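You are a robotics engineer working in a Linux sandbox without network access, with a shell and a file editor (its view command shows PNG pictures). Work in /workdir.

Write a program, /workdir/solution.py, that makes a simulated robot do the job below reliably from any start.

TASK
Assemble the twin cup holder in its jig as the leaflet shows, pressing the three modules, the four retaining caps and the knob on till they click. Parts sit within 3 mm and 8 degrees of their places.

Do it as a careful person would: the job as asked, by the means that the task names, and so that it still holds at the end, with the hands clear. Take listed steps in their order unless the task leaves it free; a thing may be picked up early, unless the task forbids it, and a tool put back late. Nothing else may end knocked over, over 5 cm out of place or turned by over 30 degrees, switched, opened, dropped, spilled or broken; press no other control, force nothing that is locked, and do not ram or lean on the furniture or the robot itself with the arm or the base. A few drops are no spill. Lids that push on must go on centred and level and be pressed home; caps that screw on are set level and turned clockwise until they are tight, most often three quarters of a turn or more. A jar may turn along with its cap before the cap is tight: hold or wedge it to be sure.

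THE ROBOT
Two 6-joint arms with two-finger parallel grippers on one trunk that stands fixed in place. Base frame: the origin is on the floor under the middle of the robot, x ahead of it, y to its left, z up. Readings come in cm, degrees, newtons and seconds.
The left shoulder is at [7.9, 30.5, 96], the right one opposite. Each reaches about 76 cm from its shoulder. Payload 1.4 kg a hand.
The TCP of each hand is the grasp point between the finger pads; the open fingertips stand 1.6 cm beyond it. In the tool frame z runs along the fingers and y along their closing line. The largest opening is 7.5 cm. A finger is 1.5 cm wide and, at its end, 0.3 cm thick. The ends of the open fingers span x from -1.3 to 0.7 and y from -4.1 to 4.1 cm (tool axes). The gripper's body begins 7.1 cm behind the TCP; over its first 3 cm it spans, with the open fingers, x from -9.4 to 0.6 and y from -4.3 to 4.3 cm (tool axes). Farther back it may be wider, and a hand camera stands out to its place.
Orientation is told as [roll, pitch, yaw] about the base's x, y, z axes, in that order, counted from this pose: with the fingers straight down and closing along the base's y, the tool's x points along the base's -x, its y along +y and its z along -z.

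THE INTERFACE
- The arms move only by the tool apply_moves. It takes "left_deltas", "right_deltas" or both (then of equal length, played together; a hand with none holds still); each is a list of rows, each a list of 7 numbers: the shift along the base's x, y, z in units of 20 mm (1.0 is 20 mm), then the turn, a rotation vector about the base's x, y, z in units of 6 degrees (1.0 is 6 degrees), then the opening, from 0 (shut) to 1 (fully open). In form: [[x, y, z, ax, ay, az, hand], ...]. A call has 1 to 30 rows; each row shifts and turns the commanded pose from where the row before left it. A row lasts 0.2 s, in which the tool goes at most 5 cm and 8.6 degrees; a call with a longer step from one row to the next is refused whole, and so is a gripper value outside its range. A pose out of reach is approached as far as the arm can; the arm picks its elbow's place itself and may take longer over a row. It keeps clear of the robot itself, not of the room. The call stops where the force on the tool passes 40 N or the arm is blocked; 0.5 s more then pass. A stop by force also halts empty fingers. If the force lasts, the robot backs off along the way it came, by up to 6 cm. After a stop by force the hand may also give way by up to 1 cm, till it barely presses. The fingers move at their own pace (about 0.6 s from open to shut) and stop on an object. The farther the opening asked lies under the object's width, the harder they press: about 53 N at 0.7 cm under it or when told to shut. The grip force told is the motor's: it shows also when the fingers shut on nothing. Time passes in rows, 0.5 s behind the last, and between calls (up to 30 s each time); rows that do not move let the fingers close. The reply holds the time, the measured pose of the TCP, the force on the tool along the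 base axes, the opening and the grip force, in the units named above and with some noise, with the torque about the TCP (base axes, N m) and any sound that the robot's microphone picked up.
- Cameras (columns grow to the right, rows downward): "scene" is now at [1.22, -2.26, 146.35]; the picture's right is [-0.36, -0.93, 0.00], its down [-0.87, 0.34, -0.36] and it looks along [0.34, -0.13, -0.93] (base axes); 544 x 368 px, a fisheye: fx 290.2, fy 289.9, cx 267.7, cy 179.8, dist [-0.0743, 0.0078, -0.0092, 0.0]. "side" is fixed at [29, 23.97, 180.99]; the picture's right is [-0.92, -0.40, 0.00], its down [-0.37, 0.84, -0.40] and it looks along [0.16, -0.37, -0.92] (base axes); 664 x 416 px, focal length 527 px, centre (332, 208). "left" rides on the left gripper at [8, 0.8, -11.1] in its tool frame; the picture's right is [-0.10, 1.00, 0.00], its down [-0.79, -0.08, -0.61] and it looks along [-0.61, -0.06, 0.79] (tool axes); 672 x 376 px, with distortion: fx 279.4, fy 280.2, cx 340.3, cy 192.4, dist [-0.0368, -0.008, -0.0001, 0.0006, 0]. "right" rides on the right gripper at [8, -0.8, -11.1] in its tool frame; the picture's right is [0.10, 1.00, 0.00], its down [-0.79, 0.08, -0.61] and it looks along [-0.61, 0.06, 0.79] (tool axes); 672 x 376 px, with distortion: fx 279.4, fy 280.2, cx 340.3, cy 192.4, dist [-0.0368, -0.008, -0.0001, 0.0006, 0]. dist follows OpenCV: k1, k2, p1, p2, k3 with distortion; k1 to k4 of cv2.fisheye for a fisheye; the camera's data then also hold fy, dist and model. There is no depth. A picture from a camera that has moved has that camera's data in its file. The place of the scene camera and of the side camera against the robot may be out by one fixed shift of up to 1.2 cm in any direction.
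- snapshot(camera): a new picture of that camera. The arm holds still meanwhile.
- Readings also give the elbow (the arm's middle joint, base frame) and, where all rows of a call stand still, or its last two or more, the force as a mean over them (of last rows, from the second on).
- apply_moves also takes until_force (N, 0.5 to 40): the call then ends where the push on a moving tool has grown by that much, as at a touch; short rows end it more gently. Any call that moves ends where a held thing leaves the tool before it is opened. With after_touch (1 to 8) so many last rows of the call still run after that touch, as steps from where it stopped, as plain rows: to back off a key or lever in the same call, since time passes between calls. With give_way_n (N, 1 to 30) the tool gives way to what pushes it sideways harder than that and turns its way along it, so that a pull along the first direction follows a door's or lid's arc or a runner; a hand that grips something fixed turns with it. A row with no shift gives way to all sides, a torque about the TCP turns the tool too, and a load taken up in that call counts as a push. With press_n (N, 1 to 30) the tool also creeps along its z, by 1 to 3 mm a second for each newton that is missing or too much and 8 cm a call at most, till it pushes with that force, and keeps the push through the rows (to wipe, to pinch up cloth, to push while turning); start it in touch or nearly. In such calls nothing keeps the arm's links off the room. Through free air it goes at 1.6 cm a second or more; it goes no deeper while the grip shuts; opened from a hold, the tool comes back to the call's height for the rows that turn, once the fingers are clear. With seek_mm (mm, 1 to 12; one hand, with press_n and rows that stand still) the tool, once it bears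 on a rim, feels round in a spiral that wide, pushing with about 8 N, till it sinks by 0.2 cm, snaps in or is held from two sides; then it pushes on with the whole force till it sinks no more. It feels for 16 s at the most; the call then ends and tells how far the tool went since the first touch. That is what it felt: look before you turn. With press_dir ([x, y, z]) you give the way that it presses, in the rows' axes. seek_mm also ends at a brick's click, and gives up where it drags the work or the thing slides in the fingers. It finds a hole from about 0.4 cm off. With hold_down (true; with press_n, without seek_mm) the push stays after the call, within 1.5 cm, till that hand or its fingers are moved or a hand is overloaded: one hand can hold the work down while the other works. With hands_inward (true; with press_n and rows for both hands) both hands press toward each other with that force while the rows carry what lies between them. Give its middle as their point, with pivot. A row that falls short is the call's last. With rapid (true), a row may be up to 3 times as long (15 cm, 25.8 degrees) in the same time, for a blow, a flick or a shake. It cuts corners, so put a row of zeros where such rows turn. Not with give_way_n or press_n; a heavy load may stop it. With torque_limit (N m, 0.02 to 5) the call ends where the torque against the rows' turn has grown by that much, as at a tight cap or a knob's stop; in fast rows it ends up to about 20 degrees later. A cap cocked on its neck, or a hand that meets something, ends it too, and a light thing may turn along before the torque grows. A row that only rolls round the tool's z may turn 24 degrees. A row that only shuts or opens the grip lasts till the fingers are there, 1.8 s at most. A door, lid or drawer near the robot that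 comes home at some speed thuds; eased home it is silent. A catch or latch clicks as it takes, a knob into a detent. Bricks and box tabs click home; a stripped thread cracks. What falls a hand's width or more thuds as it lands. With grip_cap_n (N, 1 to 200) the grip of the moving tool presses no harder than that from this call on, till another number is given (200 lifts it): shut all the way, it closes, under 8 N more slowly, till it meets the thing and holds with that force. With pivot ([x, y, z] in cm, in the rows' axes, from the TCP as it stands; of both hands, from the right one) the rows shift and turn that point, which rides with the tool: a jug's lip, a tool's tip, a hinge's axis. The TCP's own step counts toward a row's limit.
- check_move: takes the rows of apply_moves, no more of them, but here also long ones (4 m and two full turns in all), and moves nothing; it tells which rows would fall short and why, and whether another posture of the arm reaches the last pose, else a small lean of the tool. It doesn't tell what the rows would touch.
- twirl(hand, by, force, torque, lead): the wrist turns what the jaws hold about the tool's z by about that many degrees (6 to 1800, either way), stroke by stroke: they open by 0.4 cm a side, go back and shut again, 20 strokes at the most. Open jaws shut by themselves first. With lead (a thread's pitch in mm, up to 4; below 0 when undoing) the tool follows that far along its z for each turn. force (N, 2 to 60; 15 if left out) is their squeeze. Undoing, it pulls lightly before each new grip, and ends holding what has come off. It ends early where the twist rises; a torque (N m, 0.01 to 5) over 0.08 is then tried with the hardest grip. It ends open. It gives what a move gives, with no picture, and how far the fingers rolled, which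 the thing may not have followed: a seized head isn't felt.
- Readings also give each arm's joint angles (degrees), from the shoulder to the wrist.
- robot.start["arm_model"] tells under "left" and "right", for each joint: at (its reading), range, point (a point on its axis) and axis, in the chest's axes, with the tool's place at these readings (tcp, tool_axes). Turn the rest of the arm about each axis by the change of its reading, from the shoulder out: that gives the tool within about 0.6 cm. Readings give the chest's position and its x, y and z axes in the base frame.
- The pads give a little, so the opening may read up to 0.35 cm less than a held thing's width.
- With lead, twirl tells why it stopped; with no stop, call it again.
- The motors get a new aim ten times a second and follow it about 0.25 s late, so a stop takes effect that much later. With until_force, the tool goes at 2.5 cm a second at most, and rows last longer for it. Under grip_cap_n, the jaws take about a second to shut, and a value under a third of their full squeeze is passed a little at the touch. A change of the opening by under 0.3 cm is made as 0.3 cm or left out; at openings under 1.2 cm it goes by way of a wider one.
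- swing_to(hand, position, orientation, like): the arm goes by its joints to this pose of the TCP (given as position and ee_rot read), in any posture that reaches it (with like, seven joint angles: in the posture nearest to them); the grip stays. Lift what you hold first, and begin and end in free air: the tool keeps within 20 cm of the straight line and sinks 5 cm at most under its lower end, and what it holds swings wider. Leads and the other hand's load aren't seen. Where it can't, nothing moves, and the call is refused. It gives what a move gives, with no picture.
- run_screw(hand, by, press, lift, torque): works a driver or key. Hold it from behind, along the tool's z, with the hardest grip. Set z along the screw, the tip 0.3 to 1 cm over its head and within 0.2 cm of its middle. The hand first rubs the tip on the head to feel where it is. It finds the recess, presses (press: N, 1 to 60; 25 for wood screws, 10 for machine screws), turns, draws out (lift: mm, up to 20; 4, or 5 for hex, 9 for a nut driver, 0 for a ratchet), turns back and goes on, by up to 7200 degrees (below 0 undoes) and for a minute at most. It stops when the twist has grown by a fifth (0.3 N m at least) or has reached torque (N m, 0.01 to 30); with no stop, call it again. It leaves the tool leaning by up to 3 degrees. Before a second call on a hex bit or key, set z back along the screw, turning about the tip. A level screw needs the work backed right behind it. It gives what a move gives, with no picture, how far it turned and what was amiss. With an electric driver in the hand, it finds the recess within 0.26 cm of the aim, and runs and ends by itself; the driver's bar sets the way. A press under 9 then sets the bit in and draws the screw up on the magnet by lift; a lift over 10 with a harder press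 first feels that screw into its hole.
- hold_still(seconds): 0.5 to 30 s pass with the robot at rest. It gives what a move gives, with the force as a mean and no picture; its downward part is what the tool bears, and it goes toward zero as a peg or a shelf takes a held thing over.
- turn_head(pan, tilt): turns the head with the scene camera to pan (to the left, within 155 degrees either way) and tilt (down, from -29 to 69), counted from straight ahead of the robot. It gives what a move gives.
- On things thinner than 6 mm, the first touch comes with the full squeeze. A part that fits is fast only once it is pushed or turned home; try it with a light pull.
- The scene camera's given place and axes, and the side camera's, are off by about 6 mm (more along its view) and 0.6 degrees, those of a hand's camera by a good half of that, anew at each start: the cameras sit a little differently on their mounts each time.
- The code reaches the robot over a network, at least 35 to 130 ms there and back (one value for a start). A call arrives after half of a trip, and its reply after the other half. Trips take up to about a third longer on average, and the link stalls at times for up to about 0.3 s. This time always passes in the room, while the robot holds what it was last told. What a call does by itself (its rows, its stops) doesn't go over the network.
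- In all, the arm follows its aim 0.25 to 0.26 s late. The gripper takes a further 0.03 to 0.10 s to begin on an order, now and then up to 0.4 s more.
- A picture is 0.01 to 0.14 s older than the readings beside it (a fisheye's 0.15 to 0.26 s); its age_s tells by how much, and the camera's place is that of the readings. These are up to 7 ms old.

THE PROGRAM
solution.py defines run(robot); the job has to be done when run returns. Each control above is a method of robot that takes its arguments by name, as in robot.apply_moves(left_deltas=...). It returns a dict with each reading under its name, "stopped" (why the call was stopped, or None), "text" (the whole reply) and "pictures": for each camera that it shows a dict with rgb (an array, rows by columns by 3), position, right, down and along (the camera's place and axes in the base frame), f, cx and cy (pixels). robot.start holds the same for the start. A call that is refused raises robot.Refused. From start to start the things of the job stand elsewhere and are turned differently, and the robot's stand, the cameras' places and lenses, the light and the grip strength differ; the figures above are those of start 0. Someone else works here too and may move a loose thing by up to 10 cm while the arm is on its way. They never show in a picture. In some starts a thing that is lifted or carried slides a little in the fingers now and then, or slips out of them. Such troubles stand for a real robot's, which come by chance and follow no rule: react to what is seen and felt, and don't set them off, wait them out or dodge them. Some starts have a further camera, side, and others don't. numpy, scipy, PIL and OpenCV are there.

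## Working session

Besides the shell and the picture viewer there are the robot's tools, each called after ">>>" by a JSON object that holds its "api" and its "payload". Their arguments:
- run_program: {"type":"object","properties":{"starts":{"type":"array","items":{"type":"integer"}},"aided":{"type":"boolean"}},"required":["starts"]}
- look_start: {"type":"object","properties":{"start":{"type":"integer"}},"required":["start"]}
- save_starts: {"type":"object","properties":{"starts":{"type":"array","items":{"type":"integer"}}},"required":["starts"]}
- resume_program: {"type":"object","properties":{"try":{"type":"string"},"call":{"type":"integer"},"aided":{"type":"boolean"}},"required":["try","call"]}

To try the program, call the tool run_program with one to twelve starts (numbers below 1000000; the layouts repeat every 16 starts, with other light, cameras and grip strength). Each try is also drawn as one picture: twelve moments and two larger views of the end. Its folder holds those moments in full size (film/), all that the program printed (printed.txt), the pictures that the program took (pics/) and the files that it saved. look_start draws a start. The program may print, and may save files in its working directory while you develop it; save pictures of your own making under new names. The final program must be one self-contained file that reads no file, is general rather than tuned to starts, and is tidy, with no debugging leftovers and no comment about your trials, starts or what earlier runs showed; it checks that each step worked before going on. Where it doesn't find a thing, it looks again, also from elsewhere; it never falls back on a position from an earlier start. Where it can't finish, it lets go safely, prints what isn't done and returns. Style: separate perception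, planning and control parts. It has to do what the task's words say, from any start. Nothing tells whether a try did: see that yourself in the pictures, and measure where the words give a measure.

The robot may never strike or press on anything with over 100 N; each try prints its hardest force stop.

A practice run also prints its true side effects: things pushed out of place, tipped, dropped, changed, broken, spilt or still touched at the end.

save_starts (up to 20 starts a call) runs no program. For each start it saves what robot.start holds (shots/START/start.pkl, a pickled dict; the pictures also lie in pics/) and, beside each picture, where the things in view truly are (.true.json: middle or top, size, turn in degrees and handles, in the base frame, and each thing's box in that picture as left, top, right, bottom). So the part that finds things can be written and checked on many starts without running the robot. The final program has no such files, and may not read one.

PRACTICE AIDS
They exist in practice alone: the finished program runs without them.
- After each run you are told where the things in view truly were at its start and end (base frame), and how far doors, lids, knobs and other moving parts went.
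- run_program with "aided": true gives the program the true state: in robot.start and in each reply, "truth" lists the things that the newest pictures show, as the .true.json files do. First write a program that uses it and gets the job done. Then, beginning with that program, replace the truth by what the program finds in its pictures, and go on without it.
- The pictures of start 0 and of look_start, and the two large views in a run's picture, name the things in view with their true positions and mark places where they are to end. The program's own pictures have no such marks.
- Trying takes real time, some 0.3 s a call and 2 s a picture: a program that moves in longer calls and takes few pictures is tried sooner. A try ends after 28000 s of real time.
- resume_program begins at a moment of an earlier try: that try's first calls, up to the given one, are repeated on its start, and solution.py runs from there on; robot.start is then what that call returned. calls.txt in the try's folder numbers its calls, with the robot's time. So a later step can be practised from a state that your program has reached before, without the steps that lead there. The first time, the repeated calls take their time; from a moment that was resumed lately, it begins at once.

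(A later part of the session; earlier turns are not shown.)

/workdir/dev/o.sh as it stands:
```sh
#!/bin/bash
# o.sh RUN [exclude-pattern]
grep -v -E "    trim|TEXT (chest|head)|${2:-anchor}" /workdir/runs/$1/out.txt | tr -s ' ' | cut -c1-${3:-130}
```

>>> {"api": "run_program", "payload": {"starts": [0,5,6,8,10,12], "aided": true}}

```text
start 0: the program ran to its end; ended at 547 s after 345 calls; force stops 0; side effects: none; picture: runs/017_start0/film.png
truly, at the start (base frame, cm): blue well mat middle [41.3, 3.1, 74.4], turned 157.0 degrees; white light ring middle [59.1, 2.6, 74.4], turned 18.0 degrees; blue well mat middle [44.0, 15.5, 74.4], turned 63.0 degrees; white light ring middle [65.6, -39.3, 74.4], turned 86.0 degrees; orange grip finger middle [38.9, -21.6, 75.4], turned 28.0 degrees; orange grip finger middle [69.2, 7.1, 75.4], turned 62.0 degrees; orange grip finger middle [51.4, 11.9, 75.4], turned -92.0 degrees; orange grip finger middle [70.3, -1.2, 75.4], turned 152.0 degrees; orange grip finger middle [50.3, 7.5, 75.4], turned -14.0 degrees; orange grip finger middle [62.9, 13.5, 75.4], turned 179.0 degrees; black trim bezel middle [67.0, -17.5, 74.4], turned -90.0 degrees; black charger module middle [55.8, -44.2, 75.0], turned 15.0 degrees; yellow lamp module middle [47.7, -41.3, 74.7], turned -141.0 degrees; green dimmer module middle [38.2, -29.1, 74.9], turned -49.0 degrees; silver dimmer knob middle [35.8, -34.9, 74.7], turned -1.0 degrees; white retaining cap middle [35.6, -39.1, 74.6], turned 57.0 degrees
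truly, at the end (base frame, cm): blue well mat middle [41.3, 3.1, 74.4], turned 157.0 degrees; white light ring middle [59.1, 2.6, 74.4], turned 18.0 degrees; blue well mat middle [44.0, 15.5, 74.4], turned 63.0 degrees; white light ring middle [65.6, -39.3, 74.4], turned 86.0 degrees; orange grip finger middle [38.9, -21.6, 75.4], turned 28.0 degrees; orange grip finger middle [69.2, 7.1, 75.4], turned 62.0 degrees; orange grip finger middle [51.4, 11.9, 75.4], turned -92.0 degrees; orange grip finger middle [70.3, -1.2, 75.4], turned 152.0 degrees; orange grip finger middle [50.3, 7.5, 75.4], turned -14.0 degrees; orange grip finger middle [62.9, 13.5, 75.4], turned 179.0 degrees; black trim bezel middle [67.0, -17.5, 74.4], turned -90.0 degrees; black charger module middle [55.8, -44.2, 75.0], turned 15.0 degrees; yellow lamp module middle [47.7, -41.3, 74.7], turned -141.0 degrees; green dimmer module middle [39.2, -45.5, 74.9], turned -75.0 degrees; silver dimmer knob middle [35.8, -34.9, 74.7], turned -1.0 degrees; white retaining cap middle [35.6, -39.1, 74.6], turned 57.0 degrees
 self._approach(part)
                ~~~~~~~~~~~~~~^^^^^^
  File "solution.py", line 2362, in _approach
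    raise self._lose(part, part.middle)
<run_path>.Setback: a dimmer is not where it should be

start 5: the program ran to its end; ended at 145 s after 73 calls; force stops 0; side effects: none; picture: runs/017_start5/film.png
truly, at the start (base frame, cm): blue well mat middle [37.2, -23.5, 74.4], turned -62.0 degrees; white light ring middle [66.8, 10.4, 74.4], turned -88.0 degrees; blue well mat middle [79.1, 15.6, 74.4], turned 156.0 degrees; white light ring middle [68.7, -38.1, 74.4], turned 156.0 degrees; orange grip finger middle [71.4, 19.4, 75.4], turned 69.0 degrees; orange grip finger middle [47.8, 1.7, 75.4], turned -8.0 degrees; orange grip finger middle [52.1, 9.4, 75.4], turned 137.0 degrees; orange grip finger middle [40.3, 11.5, 75.4], turned -95.0 degrees; orange grip finger middle [51.8, 28.2, 75.4], turned 139.0 degrees; orange grip finger middle [46.0, 12.3, 75.4], turned -112.0 degrees; black trim bezel middle [68.9, -12.0, 74.4], turned -86.0 degrees; black charger module middle [51.6, -32.6, 75.0], turned -48.0 degrees; yellow lamp module middle [53.5, -39.8, 74.7], turned 68.0 degrees; green dimmer module middle [45.6, -31.8, 74.9], turned 124.0 degrees; silver dimmer knob middle [57.8, -30.3, 74.7], turned 120.0 degrees; white retaining cap middle [38.0, -9.4, 74.6], turned -24.0 degrees
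truly, at the end (base frame, cm): blue well mat middle [37.2, -23.5, 74.4], turned -62.0 degrees; white light ring middle [65.5, 9.6, 74.4], turned -81.0 degrees; blue well mat middle [70.0, 16.1, 74.4], turned 157.0 degrees; white light ring middle [68.7, -38.1, 74.4], turned 156.0 degrees; orange grip finger middle [71.0, 23.2, 75.4], turned 45.0 degrees; orange grip finger middle [47.8, 1.7, 75.4], turned -8.0 degrees; orange grip finger middle [52.1, 9.4, 75.4], turned 137.0 degrees; orange grip finger middle [40.3, 11.5, 75.4], turned -95.0 degrees; orange grip finger middle [51.8, 28.2, 75.4], turned 139.0 degrees; orange grip finger middle [46.0, 12.3, 75.4], turned -112.0 degrees; black trim bezel middle [68.9, -12.0, 74.4], turned -86.0 degrees; black charger module middle [51.6, -32.6, 75.0], turned -48.0 degrees; yellow lamp module middle [53.5, -39.8, 74.7], turned 68.0 degrees; green dimmer module middle [45.6, -31.8, 74.9], turned 124.0 degrees; silver dimmer knob middle [57.8, -30.3, 74.7], turned 120.0 degrees; white retaining cap middle [38.0, -9.4, 74.6], turned -24.0 degrees
._approach(part)
                ~~~~~~~~~~~~~~^^^^^^
  File "solution.py", line 2362, in _approach
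    raise self._lose(part, part.middle)
<run_path>.Setback: a grip finger is not where it should be

start 6: the program ran to its end; ended at 104 s after 55 calls; force stops 0; side effects: none; picture: runs/017_start6/film.png
truly, at the start (base frame, cm): blue well mat middle [39.7, 9.4, 74.4], turned 21.0 degrees; white light ring middle [63.9, 6.7, 74.4], turned -122.0 degrees; blue well mat middle [54.1, 21.6, 74.4], turned -161.0 degrees; white light ring middle [67.9, -38.9, 74.4], turned -164.0 degrees; orange grip finger middle [44.5, 24.5, 75.4], turned -53.0 degrees; orange grip finger middle [79.3, 16.4, 75.4], turned -174.0 degrees; orange grip finger middle [56.7, 29.3, 75.4], turned 147.0 degrees; orange grip finger middle [47.8, 7.2, 75.4], turned -16.0 degrees; orange grip finger middle [54.6, 13.8, 75.4], turned -83.0 degrees; orange grip finger middle [72.5, 16.5, 75.4], turned 11.0 degrees; black trim bezel middle [66.1, -14.0, 74.4], turned -96.0 degrees; black charger module middle [39.6, -10.3, 75.0], turned 28.0 degrees; yellow lamp module middle [41.6, -31.4, 74.7], turned 120.0 degrees; green dimmer module middle [51.4, -37.1, 74.9], turned -135.0 degrees; silver dimmer knob middle [37.8, -26.5, 74.7], turned 71.0 degrees; white retaining cap middle [49.5, -26.8, 74.6], turned -178.0 degrees
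truly, at the end (base frame, cm): blue well mat middle [39.7, 9.4, 74.4], turned 21.0 degrees; white light ring middle [63.9, 6.7, 74.4], turned -122.0 degrees; blue well mat middle [54.1, 21.6, 74.4], turned -161.0 degrees; white light ring middle [67.9, -38.9, 74.4], turned -164.0 degrees; orange grip finger middle [44.5, 24.5, 75.4], turned -53.0 degrees; orange grip finger middle [79.3, 16.4, 75.4], turned -174.0 degrees; orange grip finger middle [56.7, 29.3, 75.4], turned 147.0 degrees; orange grip finger middle [47.8, 7.2, 75.4], turned -16.0 degrees; orange grip finger middle [54.6, 13.8, 75.4], turned -83.0 degrees; orange grip finger middle [72.5, 16.5, 75.4], turned 11.0 degrees; black trim bezel middle [66.1, -14.0, 74.4], turned -96.0 degrees; black charger module middle [39.6, -10.3, 75.0], turned 28.0 degrees; yellow lamp module middle [41.6, -31.4, 74.7], turned 120.0 degrees; green dimmer module middle [51.4, -37.1, 74.9], turned -135.0 degrees; silver dimmer knob middle [37.8, -26.5, 74.7], turned 71.0 degrees; white retaining cap middle [49.5, -26.8, 74.6], turned -178.0 degrees
._approach(part)
                ~~~~~~~~~~~~~~^^^^^^
  File "solution.py", line 2362, in _approach
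    raise self._lose(part, part.middle)
<run_path>.Setback: a grip finger is not where it should be

start 8: the program ran to its end; ended at 427 s after 256 calls; force stops 0; side effects: none; picture: runs/017_start8/film.png
truly, at the start (base frame, cm): blue well mat middle [38.6, 7.1, 74.4], turned -65.0 degrees; white light ring middle [69.1, 10.1, 74.4], turned -169.0 degrees; blue well mat middle [55.7, 7.1, 74.4], turned -65.0 degrees; white light ring middle [69.0, -32.9, 74.4], turned -81.0 degrees; orange grip finger middle [41.7, -13.2, 75.4], turned 95.0 degrees; orange grip finger middle [36.0, -0.4, 75.4], turned -2.0 degrees; orange grip finger middle [39.1, 15.0, 75.4], turned 7.0 degrees; orange grip finger middle [58.9, 18.2, 75.4], turned 16.0 degrees; orange grip finger middle [54.6, 24.2, 75.4], turned 57.0 degrees; orange grip finger middle [53.5, 17.5, 75.4], turned -11.0 degrees; black trim bezel middle [67.1, -13.2, 74.4], turned -98.0 degrees; black charger module middle [49.9, -33.4, 75.0], turned 29.0 degrees; yellow lamp module middle [76.8, -42.1, 74.7], turned -16.0 degrees; green dimmer module middle [45.2, -40.3, 74.9], turned -177.0 degrees; silver dimmer knob middle [57.2, -33.3, 74.7], turned -70.0 degrees; white retaining cap middle [35.7, -27.4, 74.6], turned 17.0 degrees
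truly, at the end (base frame, cm): blue well mat middle [38.6, 7.1, 74.4], turned -65.0 degrees; white light ring middle [50.4, -6.8, 80.4], turned 165.0 degrees; blue well mat middle [55.7, 7.1, 74.4], turned -65.0 degrees; white light ring middle [68.1, -31.5, 74.4], turned -83.0 degrees; orange grip finger middle [50.4, -22.5, 79.3], turned -90.0 degrees; orange grip finger middle [36.0, -0.4, 75.4], turned -2.0 degrees; orange grip finger middle [39.1, 15.0, 75.4], turned 7.0 degrees; orange grip finger middle [58.9, 18.2, 75.4], turned 16.0 degrees; orange grip finger middle [54.6, 24.2, 75.4], turned 57.0 degrees; orange grip finger middle [53.5, 17.5, 75.4], turned -11.0 degrees; black trim bezel middle [67.1, -13.2, 74.4], turned -98.0 degrees; black charger module middle [49.9, -33.4, 75.0], turned 29.0 degrees; yellow lamp module middle [50.5, -12.6, 80.1], turned -90.0 degrees; green dimmer module middle [45.2, -40.3, 74.9], turned -177.0 degrees; silver dimmer knob middle [57.2, -33.3, 74.7], turned -70.0 degrees; white retaining cap middle [35.7, -27.4, 74.6], turned 17.0 degrees

start 10: the program ran to its end; ended at 635 s after 306 calls; force stops 0; side effects: none; picture: runs/017_start10/film.png
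truly, at the start (base frame, cm): blue well mat middle [47.5, 2.4, 74.4], turned 110.0 degrees; white light ring middle [68.3, -4.7, 74.4], turned -99.0 degrees; blue well mat middle [57.3, -2.5, 74.4], turned -90.0 degrees; white light ring middle [71.4, -43.2, 74.4], turned -94.0 degrees; orange grip finger middle [39.7, 4.2, 75.4], turned -148.0 degrees; orange grip finger middle [42.1, -6.3, 75.4], turned 132.0 degrees; orange grip finger middle [65.4, 9.3, 75.4], turned -82.0 degrees; orange grip finger middle [36.3, -1.3, 75.4], turned 26.0 degrees; orange grip finger middle [50.5, 12.4, 75.4], turned 178.0 degrees; orange grip finger middle [35.2, 11.0, 75.4], turned -127.0 degrees; black trim bezel middle [68.7, -22.8, 74.4], turned -91.0 degrees; black charger module middle [46.7, -44.4, 75.0], turned 113.0 degrees; yellow lamp module middle [62.2, -40.2, 74.7], turned -171.0 degrees; green dimmer module middle [41.7, -50.8, 74.9], turned -10.0 degrees; silver dimmer knob middle [38.0, -41.1, 74.7], turned 168.0 degrees; white retaining cap middle [60.7, -55.3, 74.6], turned 118.0 degrees
truly, at the end (base frame, cm): blue well mat middle [47.5, 2.4, 74.4], turned 110.0 degrees; white light ring middle [68.3, -4.7, 74.4], turned -99.0 degrees; blue well mat middle [57.3, -2.5, 74.4], turned -90.0 degrees; white light ring middle [71.4, -43.2, 74.4], turned -94.0 degrees; orange grip finger middle [39.7, 4.2, 75.4], turned -148.0 degrees; orange grip finger middle [42.1, -6.3, 75.4], turned 132.0 degrees; orange grip finger middle [65.4, 9.3, 75.4], turned -82.0 degrees; orange grip finger middle [36.3, -1.3, 75.4], turned 26.0 degrees; orange grip finger middle [50.5, 12.4, 75.4], turned 178.0 degrees; orange grip finger middle [35.2, 11.0, 75.4], turned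 -127.0 degrees; black trim bezel middle [68.7, -22.8, 74.4], turned -91.0 degrees; black charger module middle [46.5, -22.4, 79.9], turned 90.0 degrees; yellow lamp module middle [62.2, -40.2, 74.7], turned -171.0 degrees; green dimmer module middle [38.3, -52.1, 74.9], turned 46.0 degrees; silver dimmer knob middle [38.0, -41.1, 74.7], turned 168.0 degrees; white retaining cap middle [60.7, -55.3, 74.6], turned 118.0 degrees
 self._approach(part)
                ~~~~~~~~~~~~~~^^^^^^
  File "solution.py", line 2362, in _approach
    raise self._lose(part, part.middle)
<run_path>.Setback: a dimmer is not where it should be

start 12: the program ran to its end; ended at 70 s after 50 calls; force stops 0; side effects: none; picture: runs/017_start12/film.png
truly, at the start (base frame, cm): blue well mat middle [38.0, -17.8, 74.4], turned 104.0 degrees; white light ring middle [68.2, 9.1, 74.4], turned -98.0 degrees; blue well mat middle [40.1, 6.5, 74.4], turned 23.0 degrees; white light ring middle [59.6, -32.5, 74.4], turned -104.0 degrees; orange grip finger middle [45.4, 21.3, 75.4], turned -150.0 degrees; orange grip finger middle [35.0, 13.6, 75.4], turned 174.0 degrees; orange grip finger middle [56.8, 4.3, 75.4], turned 111.0 degrees; orange grip finger middle [50.0, 8.2, 75.4], turned -141.0 degrees; orange grip finger middle [52.8, 20.8, 75.4], turned -131.0 degrees; orange grip finger middle [59.7, 17.9, 75.4], turned 50.0 degrees; black trim bezel middle [67.0, -12.5, 74.4], turned -90.0 degrees; black charger module middle [76.3, -42.1, 75.0], turned -175.0 degrees; yellow lamp module middle [39.1, -35.4, 74.7], turned 51.0 degrees; green dimmer module middle [59.7, -42.4, 74.9], turned -147.0 degrees; silver dimmer knob middle [49.5, -31.1, 74.7], turned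 63.0 degrees; white retaining cap middle [53.2, -43.7, 74.6], turned -12.0 degrees
truly, at the end (base frame, cm): blue well mat middle [38.0, -17.8, 74.4], turned 104.0 degrees; white light ring middle [68.2, 9.1, 74.4], turned -98.0 degrees; blue well mat middle [40.1, 6.5, 74.4], turned 23.0 degrees; white light ring middle [59.6, -32.5, 74.4], turned -104.0 degrees; orange grip finger middle [45.4, 21.3, 75.4], turned -150.0 degrees; orange grip finger middle [35.0, 13.6, 75.4], turned 174.0 degrees; orange grip finger middle [56.8, 4.3, 75.4], turned 111.0 degrees; orange grip finger middle [50.0, 8.2, 75.4], turned -141.0 degrees; orange grip finger middle [52.8, 20.8, 75.4], turned -131.0 degrees; orange grip finger middle [59.7, 17.9, 75.4], turned 50.0 degrees; black trim bezel middle [67.0, -12.5, 74.4], turned -90.0 degrees; black charger module middle [76.3, -42.1, 75.0], turned -175.0 degrees; yellow lamp module middle [39.1, -35.4, 74.7], turned 51.0 degrees; green dimmer module middle [59.7, -42.4, 74.9], turned -147.0 degrees; silver dimmer knob middle [49.5, -31.1, 74.7], turned 63.0 degrees; white retaining cap middle [53.2, -43.7, 74.6], turned -12.0 degrees
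ach(part)
                ~~~~~~~~~~~~~~^^^^^^
  File "solution.py", line 2356, in _approach
    raise Setback(f"a {part.kind.name} lies out of reach")
<run_path>.Setback: a charger lies out of reach
```

```bash
cd /workdir/dev; ./o.sh 017_start8 'anchor|cand' 125 | head -120
```

```text
68 STATE 50 cpu 30.26
68 STOCK []
68 FAR lamp 72.35
68 plan lamp right drag lean 68 68 cost 51.64 place None .00 pad [-2.75 .41 -.05]
99 locate lamp #20 .97 2.05 .28 [-.45 .02 -.07 -.81 -.04 -.98]
104 on [-.12 .07 -.26 .17 .72 .11]
108 dragged [-6.48 5.61 -.23 .20 -.11 -.33] [-6.42 5.80 .00]
117 FAR ring 66.36
117 plan ring left lean 50 50 cost 8.49 place 0 .00 pad [-3.51 -2.03 .75]
125 locate ring #22 .89 1.00 .30 [.10 .13 -.26 .06 .07 -.00]
130 at [-.04 -.14 .25 -.08 -.07 -.25]
131 grip .50 .60
133 held #23 .48 .48 365 [.32 .04 -.11 -1.41 .36 1.67]
140 held #25 .59 .59 357 [.01 -.01 -.03 .11 .83 -.18]
147 hover [.09 .05 .39]
148 touch [-.09 .12 -.38]
149 held #27 .62 .62 331 [-.03 .01 -.04 -.54 -.15 .68]
149 seen [-.03 .12 -.27]
149 ATTEMPT ring 0 True True
153 placed #29 .83 .83 447 [-.14 .09 .01 -.25 .15 .00]
153 FAR lamp 65.75
153 plan lamp right lean 50 35 cost 10.50 place None .00 pad [.00 .00 2.60]
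162 locate lamp #30 .71 1.18 .30 [-.33 .13 .06 .19 .09 1.37]
162 plan lamp right lean 45 35 cost 12.05 place None .00 pad [.00 .00 2.25]
166 locate lamp #31 .77 1.38 1.00 [-.04 -.00 .09 .22 .25 .03]
170 at [-.41 .01 -.75 .07 1.01 .03]
171 grip 1.87 2.00
172 held #32 .66 .87 47 [-.04 -.00 -.03 -.11 1.62 -.18]
183 set [-.01 -.15 .45 -.86 -.10 .29]
186 STATE 100 cpu 35.17
186 plan lamp right lean 15 15 cost .73 place 0 1.00 pad [.00 .00 1.75]
193 locate lamp #34 .97 1.35 1.00 [.18 .09 -.13 -.06 -.54 1.94]
197 at [.13 .05 .17 .02 -.14 -.12]
198 grip 1.91 2.00
200 held #35 .71 .98 42 [.14 .02 .06 -.05 .93 -.09]
206 held #37 .46 .91 43 [.02 -.01 .00 .02 .15 -.02]
214 hover [-1.00 1.00] [-.30 -.36 .30]
216 touch [-.19 -.20 -.28]
217 bias [-.02 -.01 -.39]
219 right [.12 -.15 -.16]
220 sunk [.16 -.19 -.23]
221 held #39 .53 1.00 42 [-.00 .02 -.00 -.02 -.18 .02]
221 seen [.15 -.21 -.08]
221 ATTEMPT lamp 0 False False
223 held #41 .47 .93 42 [.01 -.00 -.00 .02 .11 -.01]
226 hover [-1.00 -1.00] [-.27 -.03 .48]
228 touch [-.25 -.26 -.34]
229 bias [-.09 -.17 -.41]
231 right [.14 .21 -.21]
232 sunk [.18 .25 -.35]
233 held #43 .48 .95 42 [-.01 -.01 -.00 .02 -.21 -.02]
233 seen [.14 .19 -.05]
233 ATTEMPT lamp 1 False False
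235 held #45 .50 .95 42 [.02 .01 -.00 -.01 .24 .01]
241 hover [-1.00 1.00] [-.40 -.38 .29]
242 touch [-.30 -.21 -.25]
244 bias [-.16 .00 -.35]
245 right [.22 -.18 -.18]
247 sunk [.20 -.24 -.26]
247 held #47 .49 .98 42 [-.01 .00 -.00 -.01 -.31 -.00]
247 seen [.31 -.20 -.06]
247 ATTEMPT lamp 2 False False
249 held #49 .53 1.00 42 [.01 .00 -.00 .00 .24 -.00]
253 hover [-1.00 -1.00] [-.36 -.09 .41]
254 touch [-.34 -.31 -.26]
255 bias [-.17 -.20 -.31]
257 right [.22 .22 -.16]
258 sunk [.18 .21 -.23]
259 held #51 .49 .90 42 [-.01 -.01 -.00 .03 -.15 -.02]
259 seen [.33 .27 -.05]
259 ATTEMPT lamp 3 False False
261 held #53 .52 .98 42 [.01 .00 -.00 .01 .17 -.01]
268 hover [-1.00 1.00] [-.35 -.34 .30]
269 touch [-.33 -.19 -.23]
271 bias [-.12 -.03 -.35]
272 right [.15 -.18 -.14]
274 sunk [.16 -.22 -.21]
274 held #55 .52 1.00 42 [-.01 .01 -.00 -.01 -.17 .01]
274 seen [.13 -.19 -.06]
274 ATTEMPT lamp 4 False False
286 set [-.27 -.20 .01 -.50 .53 .14]
290 SETBACK Setback("a lamp won't go into its place")
290 plan lamp right lean 15 15 cost .73 place 0 1.00 pad [.00 .00 1.75]
292 locate lamp #57 .92 1.34 1.00 [.12 -.08 -.09 -.34 -.57 .87]
296 at [.12 .07 .28 .25 -.23 -.11]
297 grip 1.91 2.00
299 held #58 .65 1.00 37 [-.00 .03 -.00 -.12 .02 .07]
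305 held #60 .45 1.00 38 [.01 -.00 .00 .01 .25 -.01]
313 hover [-1.00 1.00] [-.34 -.31 .25]
314 touch [-.32 -.13 -.24]
316 bias [-.07 -.05 -.34]
317 right [.12 -.21 -.10]
319 sunk [.11 -.25 -.16]
320 held #62 .41 .95 37 [-.00 .01 -.00 -.00 -.06 .00]
320 seen [.12 -.26 -.02]
320 ATTEMPT lamp 0 False False
322 held #64 .46 .97 38 [.00 .01 .00 -.00 -.07 .00]
325 hover [-1.00 -1.00] [-.30 -.03 .41]
326 touch [-.31 -.19 -.11]
328 bias [.14 .09 -.47]
329 right [-.02 -.05 -.80]
330 sunk [.02 -.03 -.91]
331 held #66 .17 .89 19 [.02 -.01 -.00 .01 .72 -.01]
331 seen [.01 -.01 -.77]
331 ATTEMPT lamp 1 True True
334 regrip 1.91 -1.12
336 press 10 -2.56 [.5, -.5, 11.5] 0
338 press 18 -2.53 [3.5, 1.3, 10.3] 0
339 press 26 -2.72 [2.3, -.1, 16.5] 0
340 press 33 -3.01 [2.2, .6, 22.6] 0
347 placed #68 .73 .82 67 [.02 -.02 1.03 .30 .66 .41]
356 poke [-.14 .16 .63]
357 press 10 1.35 [1.4, .3, 12.4] 0
358 press 18 1.15 [.1, .3, 19.8] 0
360 press 26 .82 [1.2, -.7, 25.2] 0
361 press 33 .65 [4.1, 1.5, 28.2] 0
365 placed #71 .70 .84 56 [-.01 -.01 .60 .70 -.83 .53]
365 DONE lamp
365 STATE 219 cpu 38.27
365 plan grip finger right lean 15 15 cost 1.70 place 5 .00 pad [-.25 .00 2.60]
```

```bash
cd /workdir/dev; grep -h TEXT ../runs/017_*/out.txt | grep -v -E "chest|head" | cut -d' ' -f2- | sort | uniq -c | head; python vf.py 017_start8:37,39,43,51,62,66,68,71 2.5
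```

```text
     52   TEXT hardest press of base, trunk or arm so far: 38 N
      1   TEXT heard: snap
      1   TEXT stopped in row 4 (right hand): the arm was blocked (hand on something outside); the commanded pose is now the measured one
      1   TEXT stopped in row 4 (right hand): the arm was blocked; the commanded pose is now the measured one
      1   TEXT stopped in row 5 (right hand): the arm was blocked (forearm on something outside); the commanded pose is now the measured one
    198   TEXT stops so far: 1
     22   TEXT stops so far: 2
```

View /tmp/a.png

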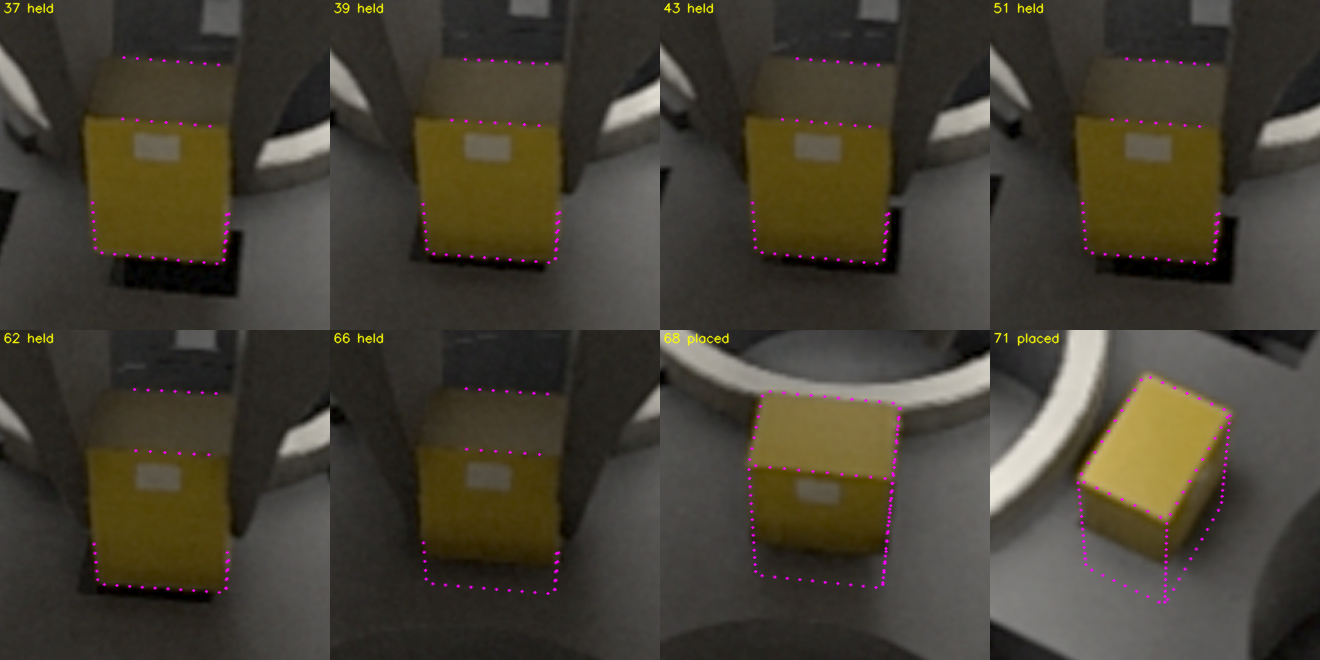

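```bash
cd /workdir/dev; wc -l src/*.py
```

```text
   100 src/10_geometry.py
   172 src/20_shapes.py
   141 src/25_robot.py
   205 src/30_parts.py
   176 src/40_edges.py
   125 src/45_search.py
   257 src/47_finding.py
    79 src/50_calibration.py
    50 src/55_world.py
   126 src/57_watch.py
    57 src/58_survey.py
    79 src/60_clearance.py
   171 src/62_grasps.py
    43 src/63_drags.py
    40 src/64_paths.py
    32 src/66_views.py
   205 src/70_arm.py
   133 src/72_hands.py
   137 src/80_fit.py
   160 src/85_handle.py
    47 src/90_job.py
  2535 total
```

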